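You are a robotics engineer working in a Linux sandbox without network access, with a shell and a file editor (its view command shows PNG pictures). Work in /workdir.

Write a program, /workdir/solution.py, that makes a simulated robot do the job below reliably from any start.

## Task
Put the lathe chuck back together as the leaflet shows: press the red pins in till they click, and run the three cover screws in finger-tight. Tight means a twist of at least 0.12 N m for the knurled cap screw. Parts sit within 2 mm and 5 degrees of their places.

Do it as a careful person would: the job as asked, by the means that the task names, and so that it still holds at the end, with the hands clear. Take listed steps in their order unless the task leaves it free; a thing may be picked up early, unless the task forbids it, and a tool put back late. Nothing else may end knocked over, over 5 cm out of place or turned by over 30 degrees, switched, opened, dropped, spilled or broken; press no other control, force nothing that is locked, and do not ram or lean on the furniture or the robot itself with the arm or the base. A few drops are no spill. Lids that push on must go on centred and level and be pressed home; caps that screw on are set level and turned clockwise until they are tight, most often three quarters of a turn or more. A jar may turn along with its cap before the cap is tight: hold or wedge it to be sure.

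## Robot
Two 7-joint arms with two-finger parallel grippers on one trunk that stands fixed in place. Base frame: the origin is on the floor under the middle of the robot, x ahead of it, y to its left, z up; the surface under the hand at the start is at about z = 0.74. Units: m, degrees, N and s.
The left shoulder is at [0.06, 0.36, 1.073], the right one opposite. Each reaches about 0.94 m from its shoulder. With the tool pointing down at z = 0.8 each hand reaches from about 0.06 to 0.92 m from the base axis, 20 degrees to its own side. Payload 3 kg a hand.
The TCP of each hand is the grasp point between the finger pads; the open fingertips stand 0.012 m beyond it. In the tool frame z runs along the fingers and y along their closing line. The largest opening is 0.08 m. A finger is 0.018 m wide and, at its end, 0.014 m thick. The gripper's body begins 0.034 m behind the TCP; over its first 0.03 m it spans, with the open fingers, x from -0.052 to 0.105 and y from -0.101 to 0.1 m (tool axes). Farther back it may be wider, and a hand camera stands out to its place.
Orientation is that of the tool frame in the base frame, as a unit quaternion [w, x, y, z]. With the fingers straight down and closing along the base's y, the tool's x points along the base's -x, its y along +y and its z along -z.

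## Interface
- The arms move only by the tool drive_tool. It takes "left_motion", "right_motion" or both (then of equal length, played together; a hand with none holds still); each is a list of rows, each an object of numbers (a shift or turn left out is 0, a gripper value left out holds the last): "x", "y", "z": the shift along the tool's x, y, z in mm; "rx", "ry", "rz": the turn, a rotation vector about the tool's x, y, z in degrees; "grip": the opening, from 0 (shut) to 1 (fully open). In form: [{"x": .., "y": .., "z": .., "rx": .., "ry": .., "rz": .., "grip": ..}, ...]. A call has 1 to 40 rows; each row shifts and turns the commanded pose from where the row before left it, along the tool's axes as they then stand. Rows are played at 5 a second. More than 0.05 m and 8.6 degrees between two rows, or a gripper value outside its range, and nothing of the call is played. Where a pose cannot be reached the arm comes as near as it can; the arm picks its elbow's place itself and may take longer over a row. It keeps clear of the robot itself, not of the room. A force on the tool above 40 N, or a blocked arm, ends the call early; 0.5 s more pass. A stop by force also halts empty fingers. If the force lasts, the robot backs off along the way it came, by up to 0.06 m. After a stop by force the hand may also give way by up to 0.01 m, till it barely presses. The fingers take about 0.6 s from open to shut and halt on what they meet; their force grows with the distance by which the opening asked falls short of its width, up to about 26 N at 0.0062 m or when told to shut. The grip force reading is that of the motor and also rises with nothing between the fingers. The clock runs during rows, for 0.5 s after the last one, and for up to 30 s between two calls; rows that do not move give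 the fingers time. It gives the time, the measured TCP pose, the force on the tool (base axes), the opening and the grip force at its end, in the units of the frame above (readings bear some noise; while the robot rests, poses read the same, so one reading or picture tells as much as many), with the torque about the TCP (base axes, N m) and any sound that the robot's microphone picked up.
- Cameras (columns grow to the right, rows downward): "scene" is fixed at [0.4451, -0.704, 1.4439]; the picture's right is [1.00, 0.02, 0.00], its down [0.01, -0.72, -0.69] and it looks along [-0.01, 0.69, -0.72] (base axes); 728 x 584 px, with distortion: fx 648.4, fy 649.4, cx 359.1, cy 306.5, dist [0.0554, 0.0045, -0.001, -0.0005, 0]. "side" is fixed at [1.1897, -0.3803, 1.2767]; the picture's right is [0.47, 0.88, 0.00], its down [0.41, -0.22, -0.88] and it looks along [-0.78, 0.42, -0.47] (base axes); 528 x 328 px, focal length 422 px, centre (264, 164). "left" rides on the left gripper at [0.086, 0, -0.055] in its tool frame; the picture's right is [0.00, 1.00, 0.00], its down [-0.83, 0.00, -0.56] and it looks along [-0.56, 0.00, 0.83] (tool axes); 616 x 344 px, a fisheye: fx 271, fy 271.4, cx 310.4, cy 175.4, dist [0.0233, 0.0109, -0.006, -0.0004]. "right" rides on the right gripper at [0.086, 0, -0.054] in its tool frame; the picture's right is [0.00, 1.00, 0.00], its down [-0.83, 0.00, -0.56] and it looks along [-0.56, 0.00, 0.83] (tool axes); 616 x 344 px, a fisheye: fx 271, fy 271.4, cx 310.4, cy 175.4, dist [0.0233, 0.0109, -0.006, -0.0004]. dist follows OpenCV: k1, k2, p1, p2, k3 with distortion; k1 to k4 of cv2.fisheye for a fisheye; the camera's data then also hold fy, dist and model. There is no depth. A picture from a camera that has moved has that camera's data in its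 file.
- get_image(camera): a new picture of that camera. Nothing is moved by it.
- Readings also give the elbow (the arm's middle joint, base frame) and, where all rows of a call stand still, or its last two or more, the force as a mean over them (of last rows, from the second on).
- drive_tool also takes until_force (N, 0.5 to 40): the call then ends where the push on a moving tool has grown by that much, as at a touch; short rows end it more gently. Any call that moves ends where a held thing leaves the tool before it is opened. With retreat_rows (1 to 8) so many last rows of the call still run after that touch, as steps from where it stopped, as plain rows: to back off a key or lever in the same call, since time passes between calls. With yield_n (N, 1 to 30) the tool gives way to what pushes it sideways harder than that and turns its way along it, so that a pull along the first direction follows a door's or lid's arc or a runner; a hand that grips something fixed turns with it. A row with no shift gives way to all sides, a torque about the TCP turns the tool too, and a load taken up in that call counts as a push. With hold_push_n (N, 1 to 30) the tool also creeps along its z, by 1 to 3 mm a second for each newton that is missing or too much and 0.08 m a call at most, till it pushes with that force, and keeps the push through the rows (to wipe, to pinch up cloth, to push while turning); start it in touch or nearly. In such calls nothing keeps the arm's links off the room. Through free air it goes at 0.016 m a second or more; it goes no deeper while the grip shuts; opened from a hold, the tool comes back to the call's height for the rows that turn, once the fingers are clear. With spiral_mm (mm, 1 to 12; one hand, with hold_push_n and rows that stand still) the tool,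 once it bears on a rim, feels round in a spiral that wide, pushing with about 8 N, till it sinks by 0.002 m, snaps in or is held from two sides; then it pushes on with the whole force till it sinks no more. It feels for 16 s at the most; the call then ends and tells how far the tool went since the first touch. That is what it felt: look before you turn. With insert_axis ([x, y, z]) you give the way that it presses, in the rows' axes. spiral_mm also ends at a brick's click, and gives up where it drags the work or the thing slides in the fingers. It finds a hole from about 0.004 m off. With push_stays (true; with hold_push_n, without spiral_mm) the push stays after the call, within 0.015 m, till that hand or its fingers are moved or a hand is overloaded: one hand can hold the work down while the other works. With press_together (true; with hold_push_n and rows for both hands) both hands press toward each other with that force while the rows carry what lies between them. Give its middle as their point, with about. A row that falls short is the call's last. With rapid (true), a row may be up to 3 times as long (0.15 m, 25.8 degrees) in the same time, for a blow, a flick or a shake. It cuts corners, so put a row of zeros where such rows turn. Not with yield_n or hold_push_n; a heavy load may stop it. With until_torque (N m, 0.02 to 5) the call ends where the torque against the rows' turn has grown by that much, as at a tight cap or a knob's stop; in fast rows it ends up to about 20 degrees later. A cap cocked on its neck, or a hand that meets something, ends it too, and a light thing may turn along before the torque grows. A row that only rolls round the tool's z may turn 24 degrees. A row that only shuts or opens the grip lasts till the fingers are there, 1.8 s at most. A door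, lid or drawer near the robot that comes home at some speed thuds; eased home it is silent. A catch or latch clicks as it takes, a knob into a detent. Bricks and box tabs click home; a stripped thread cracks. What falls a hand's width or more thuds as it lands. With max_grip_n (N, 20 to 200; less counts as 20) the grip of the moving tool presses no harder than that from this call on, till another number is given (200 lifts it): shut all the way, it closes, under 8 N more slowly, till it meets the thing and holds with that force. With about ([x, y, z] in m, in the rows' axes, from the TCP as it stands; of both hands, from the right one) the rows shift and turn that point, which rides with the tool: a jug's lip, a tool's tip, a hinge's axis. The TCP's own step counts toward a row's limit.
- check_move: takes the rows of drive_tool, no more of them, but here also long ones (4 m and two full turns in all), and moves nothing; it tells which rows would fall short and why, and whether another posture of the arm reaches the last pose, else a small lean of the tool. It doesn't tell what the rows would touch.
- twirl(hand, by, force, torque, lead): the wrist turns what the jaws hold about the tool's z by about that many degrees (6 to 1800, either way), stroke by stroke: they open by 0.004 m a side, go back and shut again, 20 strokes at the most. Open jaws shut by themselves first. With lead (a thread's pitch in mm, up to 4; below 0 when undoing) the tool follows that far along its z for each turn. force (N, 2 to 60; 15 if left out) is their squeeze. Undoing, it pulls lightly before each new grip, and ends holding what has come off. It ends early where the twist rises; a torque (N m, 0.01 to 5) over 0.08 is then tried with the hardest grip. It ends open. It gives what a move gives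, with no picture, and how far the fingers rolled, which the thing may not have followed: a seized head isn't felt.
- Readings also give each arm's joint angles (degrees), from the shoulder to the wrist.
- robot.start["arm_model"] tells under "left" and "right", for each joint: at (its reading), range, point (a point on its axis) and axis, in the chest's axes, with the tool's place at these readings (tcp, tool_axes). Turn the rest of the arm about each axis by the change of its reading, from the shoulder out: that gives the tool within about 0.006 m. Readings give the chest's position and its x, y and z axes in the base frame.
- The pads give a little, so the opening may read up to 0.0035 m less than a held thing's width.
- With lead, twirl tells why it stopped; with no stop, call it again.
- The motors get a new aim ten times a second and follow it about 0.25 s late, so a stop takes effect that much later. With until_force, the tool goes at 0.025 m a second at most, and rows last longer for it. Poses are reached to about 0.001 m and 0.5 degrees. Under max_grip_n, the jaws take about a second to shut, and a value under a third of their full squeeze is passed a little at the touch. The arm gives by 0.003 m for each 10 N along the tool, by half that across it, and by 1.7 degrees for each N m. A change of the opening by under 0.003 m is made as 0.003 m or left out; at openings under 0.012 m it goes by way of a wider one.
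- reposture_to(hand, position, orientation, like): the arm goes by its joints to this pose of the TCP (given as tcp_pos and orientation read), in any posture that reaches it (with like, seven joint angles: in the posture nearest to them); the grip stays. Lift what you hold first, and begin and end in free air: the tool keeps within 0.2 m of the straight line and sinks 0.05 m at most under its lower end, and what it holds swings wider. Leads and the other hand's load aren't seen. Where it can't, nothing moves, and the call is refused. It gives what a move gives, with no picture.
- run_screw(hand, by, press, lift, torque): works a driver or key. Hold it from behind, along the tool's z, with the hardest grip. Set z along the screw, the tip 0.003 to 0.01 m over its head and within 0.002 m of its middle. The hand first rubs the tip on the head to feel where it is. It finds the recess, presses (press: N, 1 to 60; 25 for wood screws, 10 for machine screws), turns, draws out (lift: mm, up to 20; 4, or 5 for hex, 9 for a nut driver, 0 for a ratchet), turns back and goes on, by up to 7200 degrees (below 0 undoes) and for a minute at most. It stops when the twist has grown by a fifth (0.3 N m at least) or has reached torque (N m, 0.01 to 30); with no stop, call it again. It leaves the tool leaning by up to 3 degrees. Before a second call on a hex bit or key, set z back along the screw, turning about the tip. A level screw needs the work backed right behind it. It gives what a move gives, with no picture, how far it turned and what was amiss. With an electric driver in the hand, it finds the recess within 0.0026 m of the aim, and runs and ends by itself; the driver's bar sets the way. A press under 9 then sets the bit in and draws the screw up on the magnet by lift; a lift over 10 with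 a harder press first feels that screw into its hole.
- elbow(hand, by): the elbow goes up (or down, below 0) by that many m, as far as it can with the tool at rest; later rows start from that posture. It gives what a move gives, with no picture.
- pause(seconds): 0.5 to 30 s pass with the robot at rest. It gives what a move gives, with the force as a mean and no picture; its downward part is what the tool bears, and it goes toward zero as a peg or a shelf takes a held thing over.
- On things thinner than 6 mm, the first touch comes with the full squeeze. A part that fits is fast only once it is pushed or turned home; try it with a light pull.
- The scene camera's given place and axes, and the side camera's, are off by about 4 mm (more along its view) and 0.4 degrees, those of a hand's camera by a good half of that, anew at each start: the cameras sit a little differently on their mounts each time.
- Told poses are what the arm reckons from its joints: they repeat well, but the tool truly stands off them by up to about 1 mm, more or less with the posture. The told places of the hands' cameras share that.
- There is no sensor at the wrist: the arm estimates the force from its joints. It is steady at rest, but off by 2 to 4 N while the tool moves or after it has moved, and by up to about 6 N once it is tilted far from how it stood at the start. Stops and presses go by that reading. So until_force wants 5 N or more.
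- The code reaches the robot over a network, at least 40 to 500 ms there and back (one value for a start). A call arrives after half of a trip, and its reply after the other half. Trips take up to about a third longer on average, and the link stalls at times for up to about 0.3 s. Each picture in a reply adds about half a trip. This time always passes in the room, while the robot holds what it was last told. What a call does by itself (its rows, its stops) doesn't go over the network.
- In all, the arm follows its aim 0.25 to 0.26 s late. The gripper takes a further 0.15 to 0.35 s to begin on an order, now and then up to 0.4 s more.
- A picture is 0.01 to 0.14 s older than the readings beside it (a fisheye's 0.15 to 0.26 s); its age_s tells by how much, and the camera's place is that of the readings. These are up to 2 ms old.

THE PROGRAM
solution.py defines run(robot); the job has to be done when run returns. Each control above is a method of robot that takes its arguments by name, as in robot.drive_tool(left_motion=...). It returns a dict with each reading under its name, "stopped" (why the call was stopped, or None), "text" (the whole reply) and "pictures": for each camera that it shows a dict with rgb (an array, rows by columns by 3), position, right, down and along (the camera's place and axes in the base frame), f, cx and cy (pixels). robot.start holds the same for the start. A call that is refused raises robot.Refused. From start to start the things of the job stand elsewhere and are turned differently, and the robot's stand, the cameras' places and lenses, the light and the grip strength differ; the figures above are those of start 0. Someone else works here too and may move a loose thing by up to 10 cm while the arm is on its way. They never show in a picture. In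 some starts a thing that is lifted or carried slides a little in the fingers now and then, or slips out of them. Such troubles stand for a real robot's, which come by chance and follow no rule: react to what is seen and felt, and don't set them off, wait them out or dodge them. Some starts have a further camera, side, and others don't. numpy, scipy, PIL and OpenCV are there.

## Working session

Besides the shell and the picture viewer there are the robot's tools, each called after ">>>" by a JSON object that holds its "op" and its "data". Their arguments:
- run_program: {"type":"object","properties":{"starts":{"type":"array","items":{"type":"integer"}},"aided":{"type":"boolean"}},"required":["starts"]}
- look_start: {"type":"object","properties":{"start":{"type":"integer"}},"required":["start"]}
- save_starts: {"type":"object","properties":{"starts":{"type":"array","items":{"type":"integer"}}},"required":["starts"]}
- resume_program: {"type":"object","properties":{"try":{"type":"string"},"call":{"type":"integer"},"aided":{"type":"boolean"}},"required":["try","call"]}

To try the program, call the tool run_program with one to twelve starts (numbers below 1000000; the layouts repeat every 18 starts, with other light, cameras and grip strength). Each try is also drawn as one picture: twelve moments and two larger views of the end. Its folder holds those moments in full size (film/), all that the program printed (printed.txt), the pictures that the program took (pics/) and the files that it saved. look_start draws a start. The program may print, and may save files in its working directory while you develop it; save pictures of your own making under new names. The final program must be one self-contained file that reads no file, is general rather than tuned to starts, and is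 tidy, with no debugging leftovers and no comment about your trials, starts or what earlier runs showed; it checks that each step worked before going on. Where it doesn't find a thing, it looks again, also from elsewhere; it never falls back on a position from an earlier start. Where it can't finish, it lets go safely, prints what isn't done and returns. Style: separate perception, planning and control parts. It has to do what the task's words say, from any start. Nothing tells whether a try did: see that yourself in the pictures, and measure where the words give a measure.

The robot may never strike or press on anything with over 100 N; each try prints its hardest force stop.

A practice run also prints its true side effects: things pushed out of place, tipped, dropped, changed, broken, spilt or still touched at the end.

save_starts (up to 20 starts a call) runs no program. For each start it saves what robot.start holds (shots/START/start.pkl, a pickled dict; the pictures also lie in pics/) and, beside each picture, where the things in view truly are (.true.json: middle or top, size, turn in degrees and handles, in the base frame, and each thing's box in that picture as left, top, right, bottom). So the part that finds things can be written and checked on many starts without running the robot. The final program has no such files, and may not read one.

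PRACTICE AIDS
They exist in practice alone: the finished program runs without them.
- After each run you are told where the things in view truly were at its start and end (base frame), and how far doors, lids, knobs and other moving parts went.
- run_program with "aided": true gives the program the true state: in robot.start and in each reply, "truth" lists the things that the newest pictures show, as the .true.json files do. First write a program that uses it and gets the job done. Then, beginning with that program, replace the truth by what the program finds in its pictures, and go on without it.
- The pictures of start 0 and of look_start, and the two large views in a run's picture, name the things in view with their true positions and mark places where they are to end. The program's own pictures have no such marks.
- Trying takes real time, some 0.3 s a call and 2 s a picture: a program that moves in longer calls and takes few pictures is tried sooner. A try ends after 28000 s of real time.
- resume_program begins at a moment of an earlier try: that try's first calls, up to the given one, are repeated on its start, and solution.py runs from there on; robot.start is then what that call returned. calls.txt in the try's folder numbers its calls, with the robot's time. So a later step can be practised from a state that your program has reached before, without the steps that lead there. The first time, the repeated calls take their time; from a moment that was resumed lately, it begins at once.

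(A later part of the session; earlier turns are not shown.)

```bash
cd /workdir; mkdir -p dev; cat > dev/montage.py <<'E'
import sys,cv2,numpy as np
def montage(files,cols,scale=1.0,out='dev/m.png',labels=None):
    ims=[cv2.imread(f) if isinstance(f,str) else f for f in files]
    ims=[cv2.resize(i,None,fx=scale,fy=scale,interpolation=cv2.INTER_AREA if scale<1 else cv2.INTER_CUBIC) for i in ims]
    h=max(i.shape[0] for i in ims); w=max(i.shape[1] for i in ims)
    rows=(len(ims)+cols-1)//cols
    M=np.zeros((rows*h,cols*w,3),np.uint8)
    for k,i in enumerate(ims):
        r,c=divmod(k,cols); M[r*h:r*h+i.shape[0],c*w:c*w+i.shape[1]]=i
        if labels: cv2.putText(M,str(labels[k]),(c*w+5,r*h+20),0,0.6,(0,255,255),2)
    cv2.imwrite(out,M)
E
python3 -c "
import sys; sys.path.insert(0,'dev')
from montage import *
montage([f'shots/{i}/pics/000_scene.png' for i in range(9)],3,0.9,'dev/m1.png',list(range(9)))
montage([f'shots/{i}/pics/000_scene.png' for i in range(9,18)],3,0.9,'dev/m2.png',list(range(9,18)))
"
python3 - <<'E'
import json,pickle
for i in range(18):
    T={}
    d=pickle.load(open(f'/workdir/shots/{i}/start.pkl','rb'))
    print('---',i,list(d['pictures']),d['left_tcp_pos'],d['right_tcp_pos'],d['chest position'],d['chest axes'][0])
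    seen={}
    for c in d['pictures']:
        for t in json.load(open(f'/workdir/shots/{i}/pics/000_{c}.true.json'))['things']:
            seen[(t['name'],tuple(t['centre']))]=t
    for k in sorted(seen): t=seen[k]; print('  ',t['name'],t['centre'],t['size'],t['yaw'],t['tilt'])
E
```

```text
--- 0 ['scene', 'right', 'left', 'side'] [0.5957, 0.1833, 1.0944] [0.4527, -0.2528, 1.0715] [-0.0002, -0.0002, 1.073] [1.0, 0.0004, 0.0]
   back cover [0.561, 0.497, 0.75] [0.126, 0.121, 0.02] -104.0 0
   knurled cap screw [0.357, -0.034, 0.748] [0.016, 0.016, 0.023] 94.0 90
   knurled cap screw [0.487, -0.352, 0.748] [0.016, 0.016, 0.023] 40.0 90
   knurled cap screw [0.669, 0.166, 0.748] [0.016, 0.016, 0.023] 59.0 90
   leaflet [0.845, 0.052, 0.873] [0.42, 0.193, 0.265] -80.0 0
   parts block [0.427, -0.188, 0.749] [0.21, 0.157, 0.018] -77.0 0
   pinion [0.37, -0.135, 0.761] [0.018, 0.018, 0.046] -77.0 90
   pinion [0.384, -0.198, 0.761] [0.018, 0.018, 0.046] -77.0 90
   pinion [0.399, -0.262, 0.761] [0.018, 0.018, 0.046] -77.0 90
   retaining pin [0.571, -0.294, 0.746] [0.013, 0.013, 0.021] -95.0 90
   retaining pin [0.64, -0.072, 0.746] [0.013, 0.013, 0.021] -151.0 90
   retaining pin [0.684, -0.002, 0.746] [0.013, 0.013, 0.021] -132.0 90
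   scroll gear [0.609, 0.278, 0.752] [0.099, 0.099, 0.024] 50.0 0
   thrust ring [0.364, 0.267, 0.744] [0.052, 0.052, 0.008] 50.0 0
--- 1 ['scene', 'right', 'left', 'side'] [0.5427, 0.1499, 1.0516] [0.553, -0.2102, 1.0747] [-0.0001, -0.0, 1.0731] [1.0, 0.0, 0.0]
   back cover [0.513, 0.383, 0.75] [0.126, 0.121, 0.02] 122.0 0
   knurled cap screw [0.391, -0.202, 0.748] [0.016, 0.016, 0.023] -59.0 90
   knurled cap screw [0.405, -0.085, 0.748] [0.016, 0.016, 0.023] 84.0 90
   knurled cap screw [0.703, 0.092, 0.748] [0.016, 0.016, 0.023] 94.0 90
   leaflet [0.872, 0.158, 0.873] [0.42, 0.193, 0.265] -103.0 0
   parts block [0.613, -0.159, 0.749] [0.21, 0.157, 0.018] -78.0 0
   pinion [0.557, -0.105, 0.761] [0.018, 0.018, 0.046] -78.0 90
   pinion [0.57, -0.168, 0.761] [0.018, 0.018, 0.046] -78.0 90
   pinion [0.584, -0.232, 0.761] [0.018, 0.018, 0.046] -78.0 90
   retaining pin [0.394, 0.012, 0.746] [0.013, 0.013, 0.021] -167.0 90
   retaining pin [0.431, 0.07, 0.746] [0.013, 0.013, 0.021] -166.0 90
   retaining pin [0.491, -0.222, 0.746] [0.013, 0.013, 0.021] -30.0 90
   scroll gear [0.424, 0.202, 0.752] [0.099, 0.099, 0.024] -180.0 0
   thrust ring [0.67, 0.181, 0.744] [0.052, 0.052, 0.008] -40.0 0
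--- 2 ['scene', 'right', 'left', 'side'] [0.5788, 0.2196, 1.024] [0.5202, -0.2347, 1.0756] [0.0002, -0.0, 1.073] [1.0, 0.0004, 0.0]
   back cover [0.508, 0.328, 0.75] [0.126, 0.121, 0.02] 92.0 0
   knurled cap screw [0.334, 0.118, 0.748] [0.016, 0.016, 0.023] 76.0 90
   knurled cap screw [0.361, -0.012, 0.748] [0.016, 0.016, 0.023] -131.0 90
   knurled cap screw [0.421, -0.198, 0.748] [0.016, 0.016, 0.023] -36.0 90
   leaflet [0.808, 0.155, 0.873] [0.42, 0.193, 0.265] -86.0 0
   parts block [0.59, -0.224, 0.749] [0.21, 0.157, 0.018] -86.0 0
   pinion [0.542, -0.162, 0.761] [0.018, 0.018, 0.046] -86.0 90
   pinion [0.546, -0.227, 0.761] [0.018, 0.018, 0.046] -86.0 90
   pinion [0.551, -0.292, 0.761] [0.018, 0.018, 0.046] -86.0 90
   retaining pin [0.357, -0.298, 0.746] [0.013, 0.013, 0.021] -129.0 90
   retaining pin [0.366, -0.103, 0.746] [0.013, 0.013, 0.021] -86.0 90
   retaining pin [0.378, 0.043, 0.746] [0.013, 0.013, 0.021] -8.0 90
   scroll gear [0.607, 0.175, 0.752] [0.099, 0.099, 0.024] -33.0 0
   thrust ring [0.468, 0.189, 0.744] [0.052, 0.052, 0.008] -67.0 0
--- 3 ['scene', 'right', 'left', 'side'] [0.5707, 0.1489, 1.0636] [0.593, -0.3166, 1.0562] [-0.0, -0.0, 1.0729] [1.0, 0.0004, 0.0]
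   back cover [0.433, 0.389, 0.75] [0.126, 0.121, 0.02] -172.0 0
   knurled cap screw [0.326, -0.085, 0.748] [0.016, 0.016, 0.023] -101.0 90
   knurled cap screw [0.467, -0.366, 0.748] [0.016, 0.016, 0.023] -84.0 90
   knurled cap screw [0.62, 0.03, 0.748] [0.016, 0.016, 0.023] -130.0 90
   leaflet [0.767, 0.131, 0.873] [0.42, 0.193, 0.265] -92.0 0
   lid [1.035, -0.26, 1.065] [0.04, 0.04, 0.022] 90.0 0
   parts block [0.494, -0.22, 0.749] [0.21, 0.157, 0.018] -90.0 0
   pinion [0.45, -0.285, 0.761] [0.018, 0.018, 0.046] -90.0 90
   pinion [0.45, -0.22, 0.761] [0.018, 0.018, 0.046] -90.0 90
   pinion [0.45, -0.155, 0.761] [0.018, 0.018, 0.046] -90.0 90
   retaining pin [0.312, -0.15, 0.746] [0.013, 0.013, 0.021] -56.0 90
   retaining pin [0.343, -0.259, 0.746] [0.013, 0.013, 0.021] -94.0 90
   retaining pin [0.587, -0.07, 0.746] [0.013, 0.013, 0.021] 143.0 90
   scroll gear [0.558, 0.192, 0.752] [0.099, 0.099, 0.024] 62.0 0
   thrust ring [0.303, 0.059, 0.744] [0.052, 0.052, 0.008] -169.0 0
--- 4 ['scene', 'right', 'left', 'side'] [0.6058, 0.1424, 1.0957] [0.5332, -0.4248, 1.0122] [0.0001, -0.0002, 1.073] [1.0, 0.0004, 0.0]
   back cover [0.701, 0.335, 0.75] [0.126, 0.121, 0.02] -33.0 0
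   knurled cap screw [0.382, -0.191, 0.748] [0.016, 0.016, 0.023] 141.0 90
   knurled cap screw [0.723, -0.382, 0.748] [0.016, 0.016, 0.023] -119.0 90
   knurled cap screw [0.776, -0.301, 0.748] [0.016, 0.016, 0.023] -125.0 90
   leaflet [0.836, -0.014, 0.873] [0.42, 0.193, 0.265] -92.0 0
   parts block [0.563, -0.256, 0.749] [0.21, 0.157, 0.018] -91.0 0
   pinion [0.518, -0.32, 0.761] [0.018, 0.018, 0.046] -91.0 90
   pinion [0.519, -0.255, 0.761] [0.018, 0.018, 0.046] -91.0 90
   pinion [0.52, -0.19, 0.761] [0.018, 0.018, 0.046] -91.0 90
   retaining pin [0.469, -0.087, 0.746] [0.013, 0.013, 0.021] 176.0 90
   retaining pin [0.503, -0.402, 0.746] [0.013, 0.013, 0.021] -103.0 90
   retaining pin [0.68, -0.283, 0.746] [0.013, 0.013, 0.021] -80.0 90
   scroll gear [0.475, 0.141, 0.752] [0.099, 0.099, 0.024] -11.0 0
   thrust ring [0.39, -0.046, 0.744] [0.052, 0.052, 0.008] -42.0 0
--- 5 ['scene', 'right', 'left', 'side'] [0.4086, 0.0393, 1.0779] [0.406, -0.4137, 1.0806] [-0.0002, 0.0, 1.0729] [1.0, 0.0004, 0.0]
   back cover [0.476, 0.33, 0.75] [0.126, 0.121, 0.02] -179.0 0
   knurled cap screw [0.313, -0.33, 0.748] [0.016, 0.016, 0.023] -13.0 90
   knurled cap screw [0.589, -0.398, 0.747] [0.016, 0.016, 0.023] 28.0 72
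   knurled cap screw [0.675, -0.242, 0.748] [0.016, 0.016, 0.023] 79.0 90
   leaflet [0.707, 0.027, 0.873] [0.42, 0.193, 0.265] -82.0 0
   parts block [0.476, -0.361, 0.749] [0.21, 0.157, 0.018] -85.0 0
   pinion [0.427, -0.3, 0.761] [0.018, 0.018, 0.046] -85.0 90
   pinion [0.432, -0.365, 0.761] [0.018, 0.018, 0.046] -85.0 90
   pinion [0.438, -0.429, 0.761] [0.018, 0.018, 0.046] -85.0 90
   retaining pin [0.307, -0.119, 0.746] [0.013, 0.013, 0.021] -26.0 90
   retaining pin [0.353, -0.13, 0.746] [0.013, 0.013, 0.021] 165.0 90
   retaining pin [0.551, -0.171, 0.746] [0.013, 0.013, 0.021] -47.0 90
   scroll gear [0.325, 0.02, 0.752] [0.099, 0.099, 0.024] -155.0 0
   thrust ring [0.442, 0.186, 0.744] [0.052, 0.052, 0.008] -177.0 0
--- 6 ['scene', 'right', 'left', 'side'] [0.6658, 0.1934, 1.0457] [0.4657, -0.2388, 1.0601] [0.0001, 0.0001, 1.0729] [1.0, 0.0, 0.0]
   back cover [0.663, 0.407, 0.75] [0.126, 0.121, 0.02] 126.0 0
   knurled cap screw [0.7, -0.079, 0.748] [0.016, 0.016, 0.023] 57.0 90
   knurled cap screw [0.741, 0.016, 0.748] [0.016, 0.016, 0.023] -176.0 90
   knurled cap screw [0.878, -0.325, 0.748] [0.016, 0.016, 0.023] 141.0 90
   leaflet [0.906, -0.01, 0.873] [0.42, 0.193, 0.265] -88.0 0
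   parts block [0.66, -0.222, 0.749] [0.21, 0.157, 0.018] -92.0 0
   pinion [0.614, -0.285, 0.761] [0.018, 0.018, 0.046] -92.0 90
   pinion [0.616, -0.22, 0.761] [0.018, 0.018, 0.046] -92.0 90
   pinion [0.618, -0.155, 0.761] [0.018, 0.018, 0.046] -92.0 90
   retaining pin [0.457, 0.046, 0.746] [0.013, 0.013, 0.021] -95.0 90
   retaining pin [0.521, -0.179, 0.746] [0.013, 0.013, 0.021] 140.0 90
   retaining pin [0.771, -0.073, 0.746] [0.013, 0.013, 0.021] -10.0 90
   scroll gear [0.678, 0.209, 0.752] [0.099, 0.099, 0.024] 56.0 0
   thrust ring [0.487, 0.232, 0.744] [0.052, 0.052, 0.008] -150.0 0
--- 7 ['scene', 'right', 'left', 'side'] [0.474, 0.2466, 1.0575] [0.5906, -0.2856, 1.0091] [0.0001, -0.0, 1.073] [1.0, 0.0, 0.0]
   back cover [0.371, 0.348, 0.75] [0.126, 0.121, 0.02] -1.0 0
   cutting fluid bottle [1.035, -0.31, 0.961] [0.117, 0.058, 0.223] 90.0 0
   knurled cap screw [0.384, -0.09, 0.748] [0.016, 0.016, 0.023] 41.0 90
   knurled cap screw [0.578, -0.14, 0.748] [0.016, 0.016, 0.023] -51.0 90
   knurled cap screw [0.584, -0.09, 0.748] [0.016, 0.016, 0.023] 49.0 90
   leaflet [0.759, 0.119, 0.873] [0.42, 0.193, 0.265] -95.0 0
   lid [1.035, -0.31, 1.065] [0.04, 0.04, 0.022] 90.0 0
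   parts block [0.456, -0.241, 0.749] [0.21, 0.157, 0.018] -88.0 0
   pinion [0.41, -0.178, 0.761] [0.018, 0.018, 0.046] -88.0 90
   pinion [0.412, -0.243, 0.761] [0.018, 0.018, 0.046] -88.0 90
   pinion [0.415, -0.308, 0.761] [0.018, 0.018, 0.046] -88.0 90
   retaining pin [0.428, -0.073, 0.756] [0.013, 0.013, 0.021] -101.0 90
   retaining pin [0.476, 0.135, 0.746] [0.013, 0.013, 0.021] 0.0 90
   retaining pin [0.609, 0.053, 0.746] [0.013, 0.013, 0.021] -157.0 90
   scroll gear [0.568, 0.301, 0.752] [0.099, 0.099, 0.024] -74.0 0
   thrust ring [0.347, 0.107, 0.744] [0.052, 0.052, 0.008] -62.0 0
--- 8 ['scene', 'right', 'left', 'side'] [0.5287, 0.3505, 1.0302] [0.6401, -0.1638, 1.0334] [0.0001, 0.0001, 1.0731] [1.0, 0.0004, 0.0]
   back cover [0.396, 0.47, 0.75] [0.126, 0.121, 0.02] -69.0 0
   cutting fluid bottle [1.035, -0.21, 0.961] [0.117, 0.058, 0.223] 90.0 0
   knurled cap screw [0.47, -0.033, 0.748] [0.016, 0.016, 0.023] -127.0 90
   knurled cap screw [0.593, -0.115, 0.748] [0.016, 0.016, 0.023] -149.0 90
   knurled cap screw [0.618, -0.194, 0.748] [0.016, 0.016, 0.023] 91.0 90
   leaflet [0.767, 0.171, 0.873] [0.42, 0.193, 0.265] -89.0 0
   lid [1.035, -0.21, 1.065] [0.04, 0.04, 0.022] 90.0 0
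   parts block [0.464, -0.187, 0.749] [0.21, 0.157, 0.018] -90.0 0
   pinion [0.42, -0.122, 0.761] [0.018, 0.018, 0.046] -90.0 90
   pinion [0.421, -0.252, 0.761] [0.018, 0.018, 0.046] -90.0 90
   pinion [0.421, -0.187, 0.761] [0.018, 0.018, 0.046] -90.0 90
   retaining pin [0.327, 0.023, 0.746] [0.013, 0.013, 0.021] -71.0 90
   retaining pin [0.333, 0.116, 0.746] [0.013, 0.013, 0.021] -140.0 90
   retaining pin [0.584, -0.071, 0.746] [0.013, 0.013, 0.021] 150.0 90
   scroll gear [0.487, 0.28, 0.752] [0.099, 0.099, 0.024] 111.0 0
   thrust ring [0.293, 0.288, 0.744] [0.052, 0.052, 0.008] -18.0 0
--- 9 ['scene', 'right', 'left', 'side'] [0.576, 0.3206, 1.0069] [0.5461, -0.1464, 1.0941] [-0.0, 0.0, 1.073] [1.0, 0.0004, 0.0]
   back cover [0.513, 0.478, 0.75] [0.126, 0.121, 0.02] -128.0 0
   knurled cap screw [0.397, -0.032, 0.751] [0.016, 0.016, 0.023] 134.0 180
   knurled cap screw [0.476, -0.051, 0.752] [0.016, 0.016, 0.023] 0.0 124
   knurled cap screw [0.741, -0.158, 0.748] [0.016, 0.016, 0.023] -25.0 90
   leaflet [0.786, 0.207, 0.873] [0.42, 0.193, 0.265] -90.0 0
   parts block [0.465, -0.16, 0.749] [0.21, 0.157, 0.018] -102.0 0
   pinion [0.409, -0.214, 0.761] [0.018, 0.018, 0.046] -102.0 90
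   pinion [0.422, -0.151, 0.761] [0.018, 0.018, 0.046] -102.0 90
   pinion [0.436, -0.087, 0.761] [0.018, 0.018, 0.046] -102.0 90
   retaining pin [0.398, 0.037, 0.746] [0.013, 0.013, 0.021] -154.0 90
   retaining pin [0.639, 0.129, 0.746] [0.013, 0.013, 0.021] -59.0 90
   retaining pin [0.798, -0.153, 0.746] [0.013, 0.013, 0.021] 82.0 90
   scroll gear [0.505, 0.285, 0.752] [0.099, 0.099, 0.024] 5.0 0
   thrust ring [0.371, 0.107, 0.744] [0.052, 0.052, 0.008] -154.0 0
--- 10 ['scene', 'right', 'left', 'side'] [0.531, 0.1637, 1.0372] [0.5095, -0.3865, 1.0717] [0.0001, -0.0001, 1.073] [1.0, 0.0004, 0.0]
   back cover [0.583, 0.177, 0.75] [0.126, 0.121, 0.02] 48.0 0
   knurled cap screw [0.47, -0.127, 0.748] [0.016, 0.016, 0.023] -122.0 90
   knurled cap screw [0.527, -0.422, 0.748] [0.016, 0.016, 0.023] 36.0 90
   knurled cap screw [0.64, -0.107, 0.748] [0.016, 0.016, 0.023] 59.0 90
   leaflet [0.818, -0.011, 0.873] [0.42, 0.193, 0.265] -81.0 0
   parts block [0.544, -0.27, 0.749] [0.21, 0.157, 0.018] -90.0 0
   pinion [0.5, -0.335, 0.761] [0.018, 0.018, 0.046] -90.0 90
   pinion [0.5, -0.27, 0.761] [0.018, 0.018, 0.046] -90.0 90
   pinion [0.5, -0.205, 0.761] [0.018, 0.018, 0.046] -90.0 90
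   retaining pin [0.375, 0.029, 0.746] [0.013, 0.013, 0.021] -119.0 90
   retaining pin [0.415, -0.276, 0.746] [0.013, 0.013, 0.021] -154.0 90
   retaining pin [0.81, -0.276, 0.746] [0.013, 0.013, 0.021] 101.0 90
   scroll gear [0.387, 0.12, 0.752] [0.099, 0.099, 0.024] -92.0 0
   thrust ring [0.421, 0.297, 0.744] [0.052, 0.052, 0.008] -72.0 0
--- 11 ['scene', 'right', 'left', 'side'] [0.5029, 0.1509, 1.108] [0.5257, -0.2806, 1.0772] [0.0001, 0.0001, 1.073] [1.0, 0.0004, 0.0]
   back cover [0.546, 0.434, 0.75] [0.126, 0.121, 0.02] 170.0 0
   knurled cap screw [0.37, -0.067, 0.748] [0.016, 0.016, 0.023] 21.0 90
   knurled cap screw [0.504, -0.421, 0.748] [0.016, 0.016, 0.023] -177.0 90
   knurled cap screw [0.681, -0.199, 0.748] [0.016, 0.016, 0.023] -174.0 90
   leaflet [0.782, 0.117, 0.873] [0.42, 0.193, 0.265] -97.0 0
   parts block [0.489, -0.237, 0.749] [0.21, 0.157, 0.018] -90.0 0
   pinion [0.445, -0.302, 0.761] [0.018, 0.018, 0.046] -90.0 90
   pinion [0.446, -0.237, 0.761] [0.018, 0.018, 0.046] -90.0 90
   pinion [0.446, -0.172, 0.761] [0.018, 0.018, 0.046] -90.0 90
   retaining pin [0.339, -0.18, 0.746] [0.013, 0.013, 0.021] 157.0 90
   retaining pin [0.474, -0.343, 0.756] [0.013, 0.013, 0.021] -129.0 90
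   retaining pin [0.64, -0.131, 0.746] [0.013, 0.013, 0.021] -104.0 90
   scroll gear [0.439, 0.219, 0.752] [0.099, 0.099, 0.024] 175.0 0
   thrust ring [0.611, 0.138, 0.744] [0.052, 0.052, 0.008] 11.0 0
--- 12 ['scene', 'right', 'left', 'side'] [0.581, 0.1856, 1.1066] [0.5822, -0.2662, 1.0865] [-0.0002, 0.0, 1.073] [1.0, 0.0004, 0.0]
   back cover [0.519, 0.497, 0.75] [0.126, 0.121, 0.02] -134.0 0
   knurled cap screw [0.454, -0.268, 0.748] [0.016, 0.016, 0.023] -169.0 90
   knurled cap screw [0.559, -0.046, 0.748] [0.016, 0.016, 0.023] 122.0 90
   knurled cap screw [0.639, -0.039, 0.748] [0.016, 0.016, 0.023] 101.0 90
   leaflet [0.93, 0.135, 0.873] [0.42, 0.193, 0.265] -80.0 0
   parts block [0.648, -0.192, 0.749] [0.21, 0.157, 0.018] -89.0 0
   pinion [0.603, -0.128, 0.761] [0.018, 0.018, 0.046] -89.0 90
   pinion [0.604, -0.193, 0.761] [0.018, 0.018, 0.046] -89.0 90
   pinion [0.606, -0.258, 0.761] [0.018, 0.018, 0.046] -89.0 90
   retaining pin [0.429, 0.062, 0.746] [0.013, 0.013, 0.021] -104.0 90
   retaining pin [0.713, -0.004, 0.746] [0.013, 0.013, 0.021] 37.0 90
   retaining pin [0.831, -0.146, 0.746] [0.013, 0.013, 0.021] -10.0 90
   scroll gear [0.513, 0.215, 0.752] [0.099, 0.099, 0.024] 46.0 0
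   thrust ring [0.605, 0.358, 0.744] [0.052, 0.052, 0.008] 116.0 0
--- 13 ['scene', 'right', 'left', 'side'] [0.5824, 0.3202, 1.0291] [0.5781, -0.2693, 1.0399] [-0.0, 0.0001, 1.0731] [1.0, 0.0004, 0.0]
   back cover [0.573, 0.445, 0.75] [0.126, 0.121, 0.02] -163.0 0
   knurled cap screw [0.424, 0.064, 0.748] [0.016, 0.016, 0.023] 119.0 90
   knurled cap screw [0.713, -0.019, 0.748] [0.016, 0.016, 0.023] -80.0 90
   knurled cap screw [0.764, -0.232, 0.748] [0.016, 0.016, 0.023] -37.0 90
   leaflet [0.874, 0.053, 0.873] [0.42, 0.193, 0.265] -88.0 0
   parts block [0.503, -0.215, 0.749] [0.21, 0.157, 0.018] -71.0 0
   pinion [0.441, -0.168, 0.761] [0.018, 0.018, 0.046] -71.0 90
   pinion [0.462, -0.229, 0.761] [0.018, 0.018, 0.046] -71.0 90
   pinion [0.483, -0.291, 0.761] [0.018, 0.018, 0.046] -71.0 90
   retaining pin [0.503, -0.054, 0.746] [0.013, 0.013, 0.021] -100.0 90
   retaining pin [0.525, -0.384, 0.746] [0.013, 0.013, 0.021] -4.0 90
   retaining pin [0.525, 0.144, 0.746] [0.013, 0.013, 0.021] 118.0 90
   scroll gear [0.664, 0.167, 0.752] [0.099, 0.099, 0.024] -47.0 0
   thrust ring [0.408, -0.016, 0.744] [0.052, 0.052, 0.008] 104.0 0
--- 14 ['scene', 'right', 'left', 'side'] [0.5448, 0.3074, 1.0965] [0.4059, -0.0603, 1.0622] [-0.0001, 0.0001, 1.0732] [1.0, 0.0, 0.0]
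   back cover [0.62, 0.464, 0.75] [0.126, 0.121, 0.02] -74.0 0
   knurled cap screw [0.441, 0.101, 0.748] [0.016, 0.016, 0.023] -127.0 90
   knurled cap screw [0.708, 0.041, 0.748] [0.016, 0.016, 0.023] -8.0 90
   knurled cap screw [0.76, -0.04, 0.748] [0.016, 0.016, 0.023] 141.0 90
   leaflet [0.864, 0.221, 0.873] [0.42, 0.193, 0.265] -95.0 0
   parts block [0.574, -0.17, 0.749] [0.21, 0.157, 0.018] -84.0 0
   pinion [0.523, -0.11, 0.761] [0.018, 0.018, 0.046] -84.0 90
   pinion [0.531, -0.175, 0.761] [0.018, 0.018, 0.046] -84.0 90
   pinion [0.538, -0.239, 0.761] [0.018, 0.018, 0.046] -84.0 90
   retaining pin [0.463, 0.048, 0.746] [0.013, 0.013, 0.021] 54.0 90
   retaining pin [0.588, 0.017, 0.746] [0.013, 0.013, 0.021] -166.0 90
   retaining pin [0.812, -0.187, 0.746] [0.013, 0.013, 0.021] 74.0 90
   scroll gear [0.642, 0.319, 0.752] [0.099, 0.099, 0.024] 87.0 0
   thrust ring [0.413, 0.272, 0.744] [0.052, 0.052, 0.008] 6.0 0
--- 15 ['scene', 'right', 'left', 'side'] [0.5204, 0.1213, 1.0554] [0.5562, -0.3842, 1.1131] [0.0001, 0.0, 1.073] [1.0, 0.0004, 0.0]
   back cover [0.544, 0.352, 0.75] [0.126, 0.121, 0.02] -150.0 0
   knurled cap screw [0.42, 0.035, 0.748] [0.016, 0.016, 0.023] 133.0 90
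   knurled cap screw [0.532, -0.185, 0.748] [0.016, 0.016, 0.023] -129.0 90
   knurled cap screw [0.707, -0.092, 0.748] [0.016, 0.016, 0.023] -90.0 90
   parts block [0.564, -0.341, 0.749] [0.21, 0.157, 0.018] -77.0 0
   pinion [0.507, -0.288, 0.761] [0.018, 0.018, 0.046] -77.0 90
   pinion [0.521, -0.351, 0.761] [0.018, 0.018, 0.046] -77.0 90
   pinion [0.536, -0.414, 0.761] [0.018, 0.018, 0.046] -77.0 90
   retaining pin [0.42, -0.131, 0.746] [0.013, 0.013, 0.021] -148.0 90
   retaining pin [0.624, -0.216, 0.746] [0.013, 0.013, 0.021] 46.0 90
   retaining pin [0.724, -0.36, 0.746] [0.013, 0.013, 0.021] -8.0 90
   scroll gear [0.614, 0.106, 0.752] [0.099, 0.099, 0.024] -73.0 0
   thrust ring [0.397, 0.121, 0.744] [0.052, 0.052, 0.008] -142.0 0
--- 16 ['scene', 'right', 'left', 'side'] [0.4895, 0.1777, 1.0877] [0.4912, -0.3032, 1.0154] [0.0001, -0.0001, 1.0731] [1.0, 0.0004, 0.0]
   back cover [0.539, 0.408, 0.75] [0.126, 0.121, 0.02] 23.0 0
   knurled cap screw [0.341, -0.344, 0.748] [0.016, 0.016, 0.023] 5.0 90
   knurled cap screw [0.647, -0.179, 0.748] [0.016, 0.016, 0.023] 47.0 90
   knurled cap screw [0.75, -0.371, 0.748] [0.016, 0.016, 0.023] -104.0 90
   leaflet [0.821, -0.074, 0.873] [0.42, 0.193, 0.265] -94.0 0
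   parts block [0.549, -0.358, 0.749] [0.21, 0.157, 0.018] -88.0 0
   pinion [0.503, -0.294, 0.761] [0.018, 0.018, 0.046] -88.0 90
   pinion [0.505, -0.359, 0.761] [0.018, 0.018, 0.046] -88.0 90
   pinion [0.507, -0.424, 0.761] [0.018, 0.018, 0.046] -88.0 90
   retaining pin [0.361, -0.279, 0.746] [0.013, 0.013, 0.021] -71.0 90
   retaining pin [0.513, -0.468, 0.751] [0.013, 0.013, 0.021] -129.0 126
   retaining pin [0.599, -0.062, 0.756] [0.013, 0.013, 0.021] -70.0 90
   scroll gear [0.374, 0.214, 0.752] [0.099, 0.099, 0.024] 164.0 0
   thrust ring [0.44, 0.075, 0.744] [0.052, 0.052, 0.008] 129.0 0
--- 17 ['scene', 'right', 'left', 'side'] [0.5713, 0.0153, 1.0331] [0.3871, -0.3669, 1.0772] [-0.0, 0.0002, 1.0732] [1.0, 0.0004, 0.0]
   back cover [0.489, 0.4, 0.75] [0.126, 0.121, 0.02] -12.0 0
   knurled cap screw [0.337, -0.004, 0.748] [0.016, 0.016, 0.023] -72.0 90
   knurled cap screw [0.424, -0.469, 0.748] [0.016, 0.016, 0.023] -165.0 90
   knurled cap screw [0.535, -0.375, 0.748] [0.016, 0.016, 0.023] -58.0 90
   leaflet [0.756, -0.036, 0.873] [0.42, 0.193, 0.265] -97.0 0
   parts block [0.521, -0.211, 0.749] [0.21, 0.157, 0.018] -98.0 0
   pinion [0.469, -0.27, 0.761] [0.018, 0.018, 0.046] -98.0 90
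   pinion [0.478, -0.205, 0.761] [0.018, 0.018, 0.046] -98.0 90
   pinion [0.487, -0.141, 0.761] [0.018, 0.018, 0.046] -98.0 90
   retaining pin [0.308, -0.256, 0.746] [0.013, 0.013, 0.021] -99.0 90
   retaining pin [0.385, -0.169, 0.746] [0.013, 0.013, 0.021] -177.0 90
   retaining pin [0.488, -0.366, 0.746] [0.013, 0.013, 0.021] -54.0 90
   scroll gear [0.475, 0.179, 0.752] [0.099, 0.099, 0.024] 161.0 0
   thrust ring [0.343, 0.122, 0.744] [0.052, 0.052, 0.008] 105.0 0
```

View /workdir/dev/m1.png

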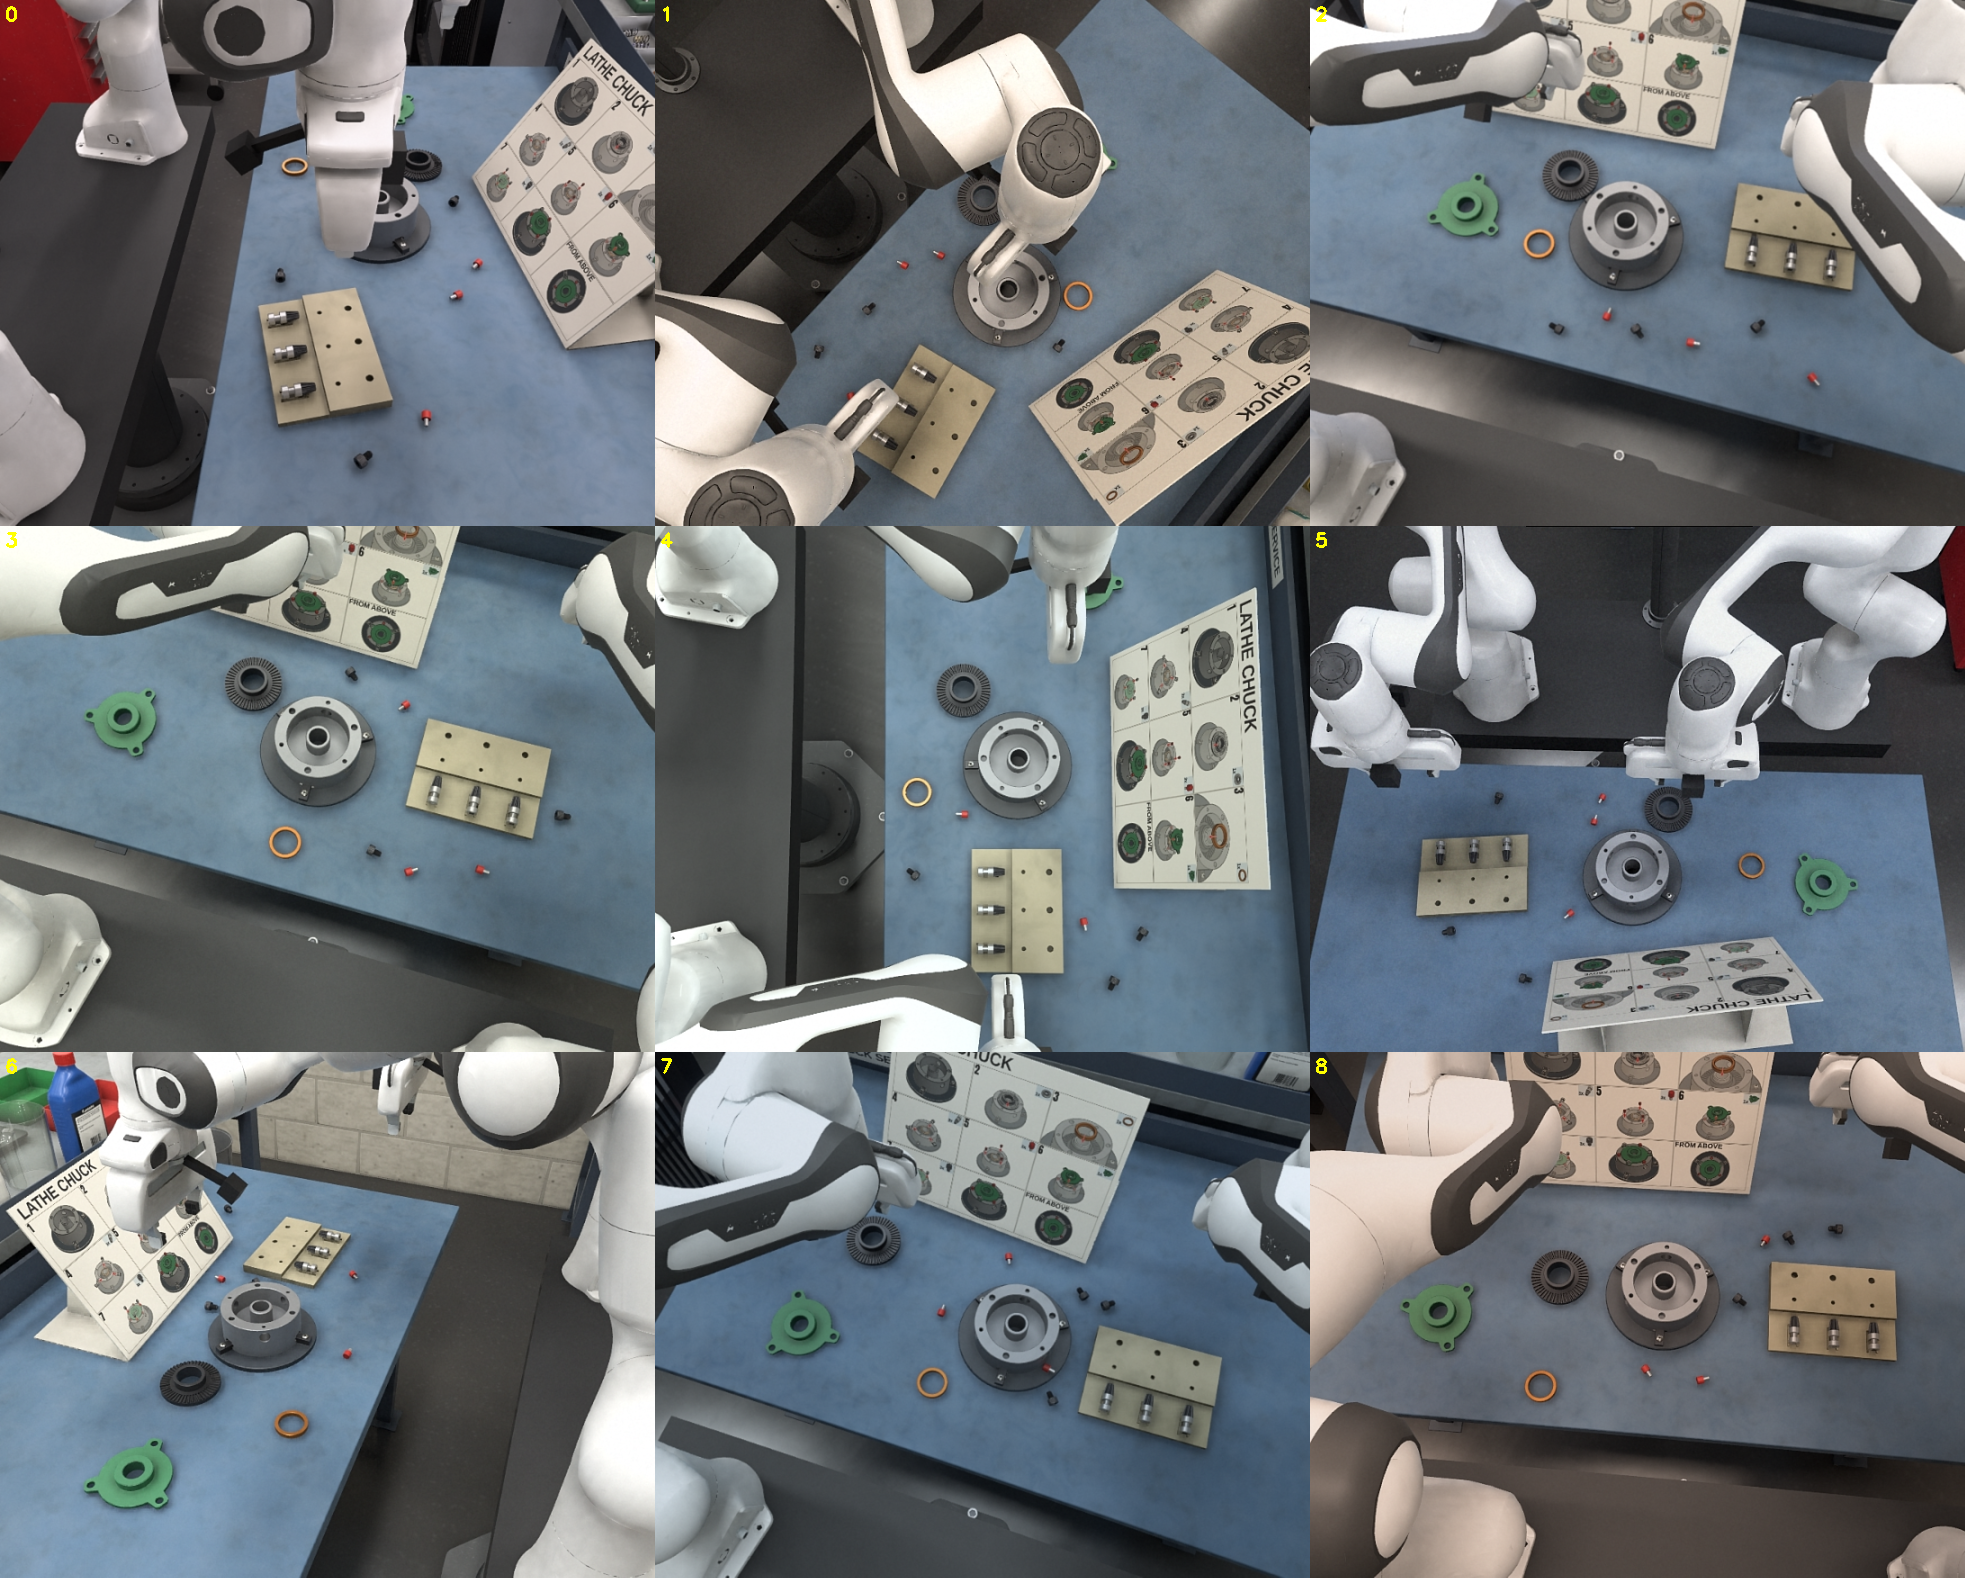

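View /workdir/dev/m2.png

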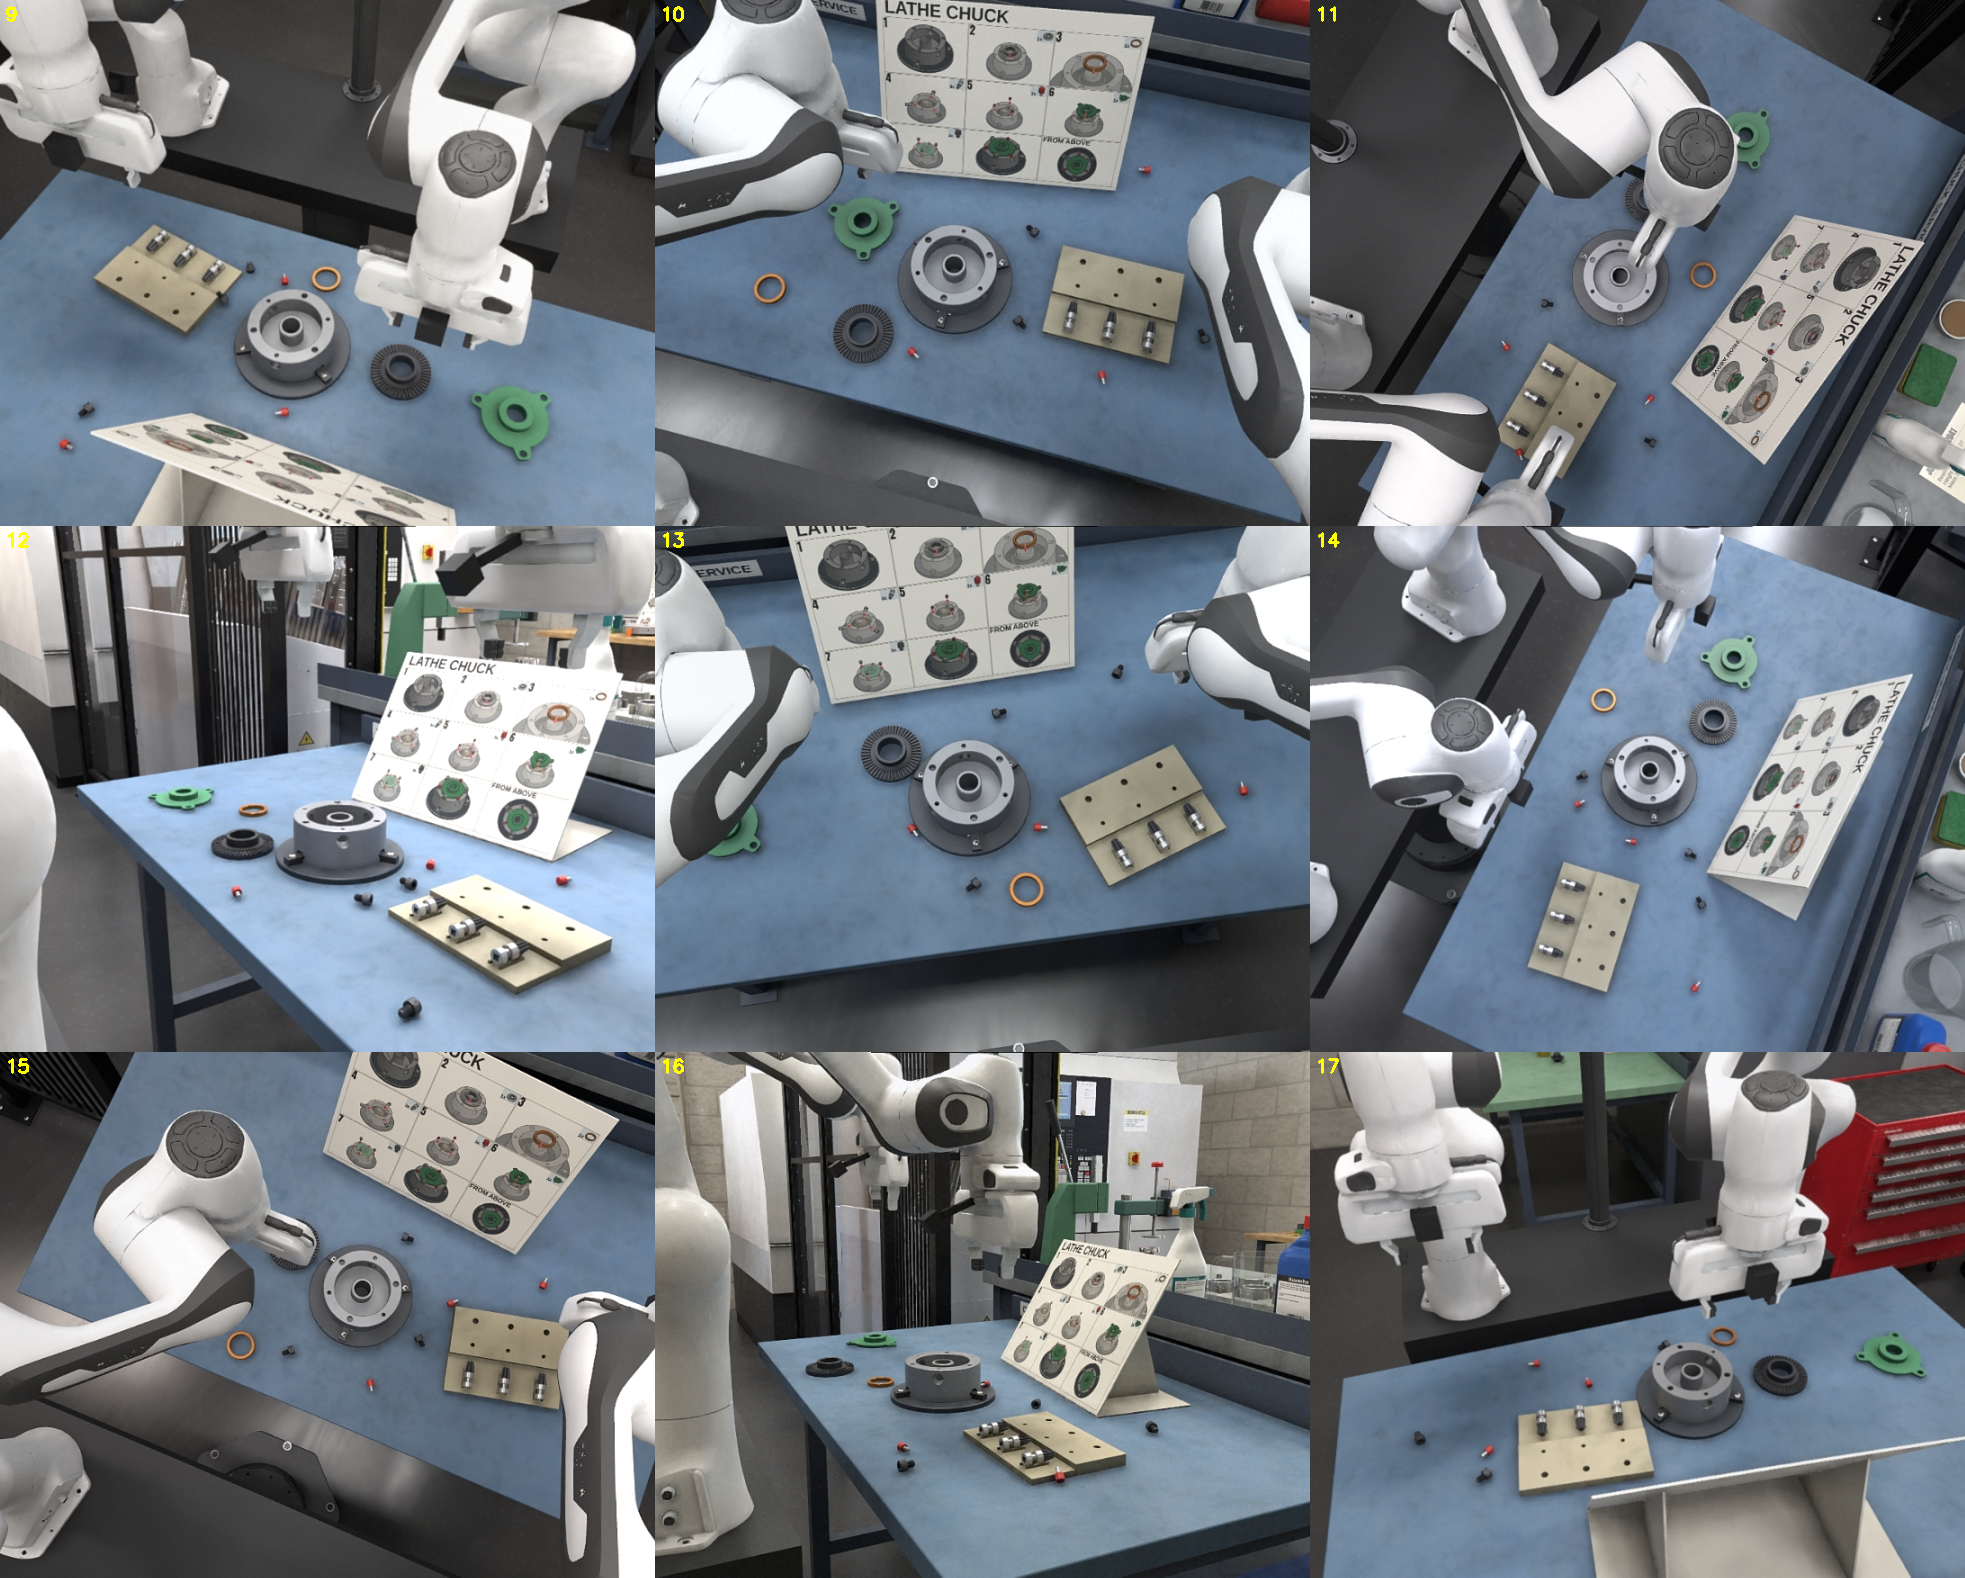

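```bash
cd /workdir; cat > dev/lib0.py <<'E'
import numpy as np, cv2, pickle, time
from scipy.spatial.transform import Rotation as Rot
def quat2R(q): return Rot.from_quat([q[1],q[2],q[3],q[0]]).as_matrix()
def R2quat(R):
    q=Rot.from_matrix(R).as_quat(); return [float(q[3]),float(q[0]),float(q[1]),float(q[2])]
def rz(d): return Rot.from_euler('z',d,degrees=True).as_matrix()
def ry(d): return Rot.from_euler('y',d,degrees=True).as_matrix()
def rx(d): return Rot.from_euler('x',d,degrees=True).as_matrix()
DOWN=np.diag([-1.,1,-1])
CAMP=np.array([0.086,0,-0.0545]); CAMR=np.array([[0,1,0],[-0.827,0,-0.562],[-0.562,0,0.827]]).T
class Arm:
    def __init__(s,robot,side,st): s.r=robot; s.side=side; s.st=st
    @property
    def p(s): return np.array(s.st['last'][s.side+'_tcp_pos'])
    @property
    def R(s): return quat2R(s.st['last'][s.side+'_orientation'])
    def rows(s,p,R,step=0.04,turn=8.0,grip=None):
        p0,R0=s.p,s.R; rv=Rot.from_matrix(R0.T@R).as_rotvec()
        n=max(1,int(np.ceil(max(np.linalg.norm(p-p0)/step,np.degrees(np.linalg.norm(rv))/turn))))
        out=[]
        for i in range(n):
            Ri=R0@Rot.from_rotvec(rv*i/n).as_matrix(); d=Ri.T@(p-p0)/n*1000; w=np.degrees(rv)/n
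            r=dict(x=d[0],y=d[1],z=d[2],rx=w[0],ry=w[1],rz=w[2]); r={k:float(v) for k,v in r.items()}
            if grip is not None: r['grip']=grip
            out.append(r)
        return out
    def drive(s,rows,**kw):
        for i in range(0,len(rows),40):
            o=s.r.drive_tool(**{s.side+'_motion':rows[i:i+40]},**kw); s.st['last']=o
            if o['stopped']: print('STOP',o['stopped']); break
        return o
    def go(s,p,R,step=0.04,turn=8.0,grip=None,**kw):
        p=np.array(p,float)
        o=s.drive(s.rows(p,R,step,turn,grip)+[{}],**kw)
        print(s.side,'go err mm',np.round((s.p-p)*1000,2),'deg',round(np.degrees(Rot.from_matrix(s.R.T@R).magnitude()),2),o[s.side+'_joint angles'],'t',o['time'])
        return o
    def look(s,target,dist,yaw,pitch):
        """camera looks at target from dist; tool = rz(yaw) ry(pitch) DOWN"""
        R=rz(yaw)@ry(pitch)@DOWN
        c=np.array(target)-dist*(R@CAMR[:,2])
        return c-R@CAMP,R
E
cat > dev/e1.py <<'E'
def run(robot):
    st={'last':robot.start}; L=Arm(robot,'left',st); Rr=Arm(robot,'right',st)
    def snap(a):
        o=robot.get_image(camera=a.side); return o
    # start 0: leaflet at .845,.052 yaw -80
    o=Rr.go([0.40,-0.40,1.07],DOWN)
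    print(o['text']); print(o.keys(), o['pictures'].keys())
    n=np.array([np.cos(np.radians(10)),np.sin(np.radians(10)),0]); u=np.array([-n[1],n[0],0])
    c=np.array([0.845,0.052,0.873])-0.01*n
    up=np.array([0,0,1.])*0.85+n*0.52
    for dv in (0.08,0,-0.08):
        for du in (0.13,0,-0.13):
            p,R=L.look(c+du*u+dv*up,0.21,10,-15)
            L.go(p,R); o=snap(L)
    print(o['text'], o.keys())
E
cat dev/lib0.py dev/e1.py > solution.py
```

```text
(no output)
```

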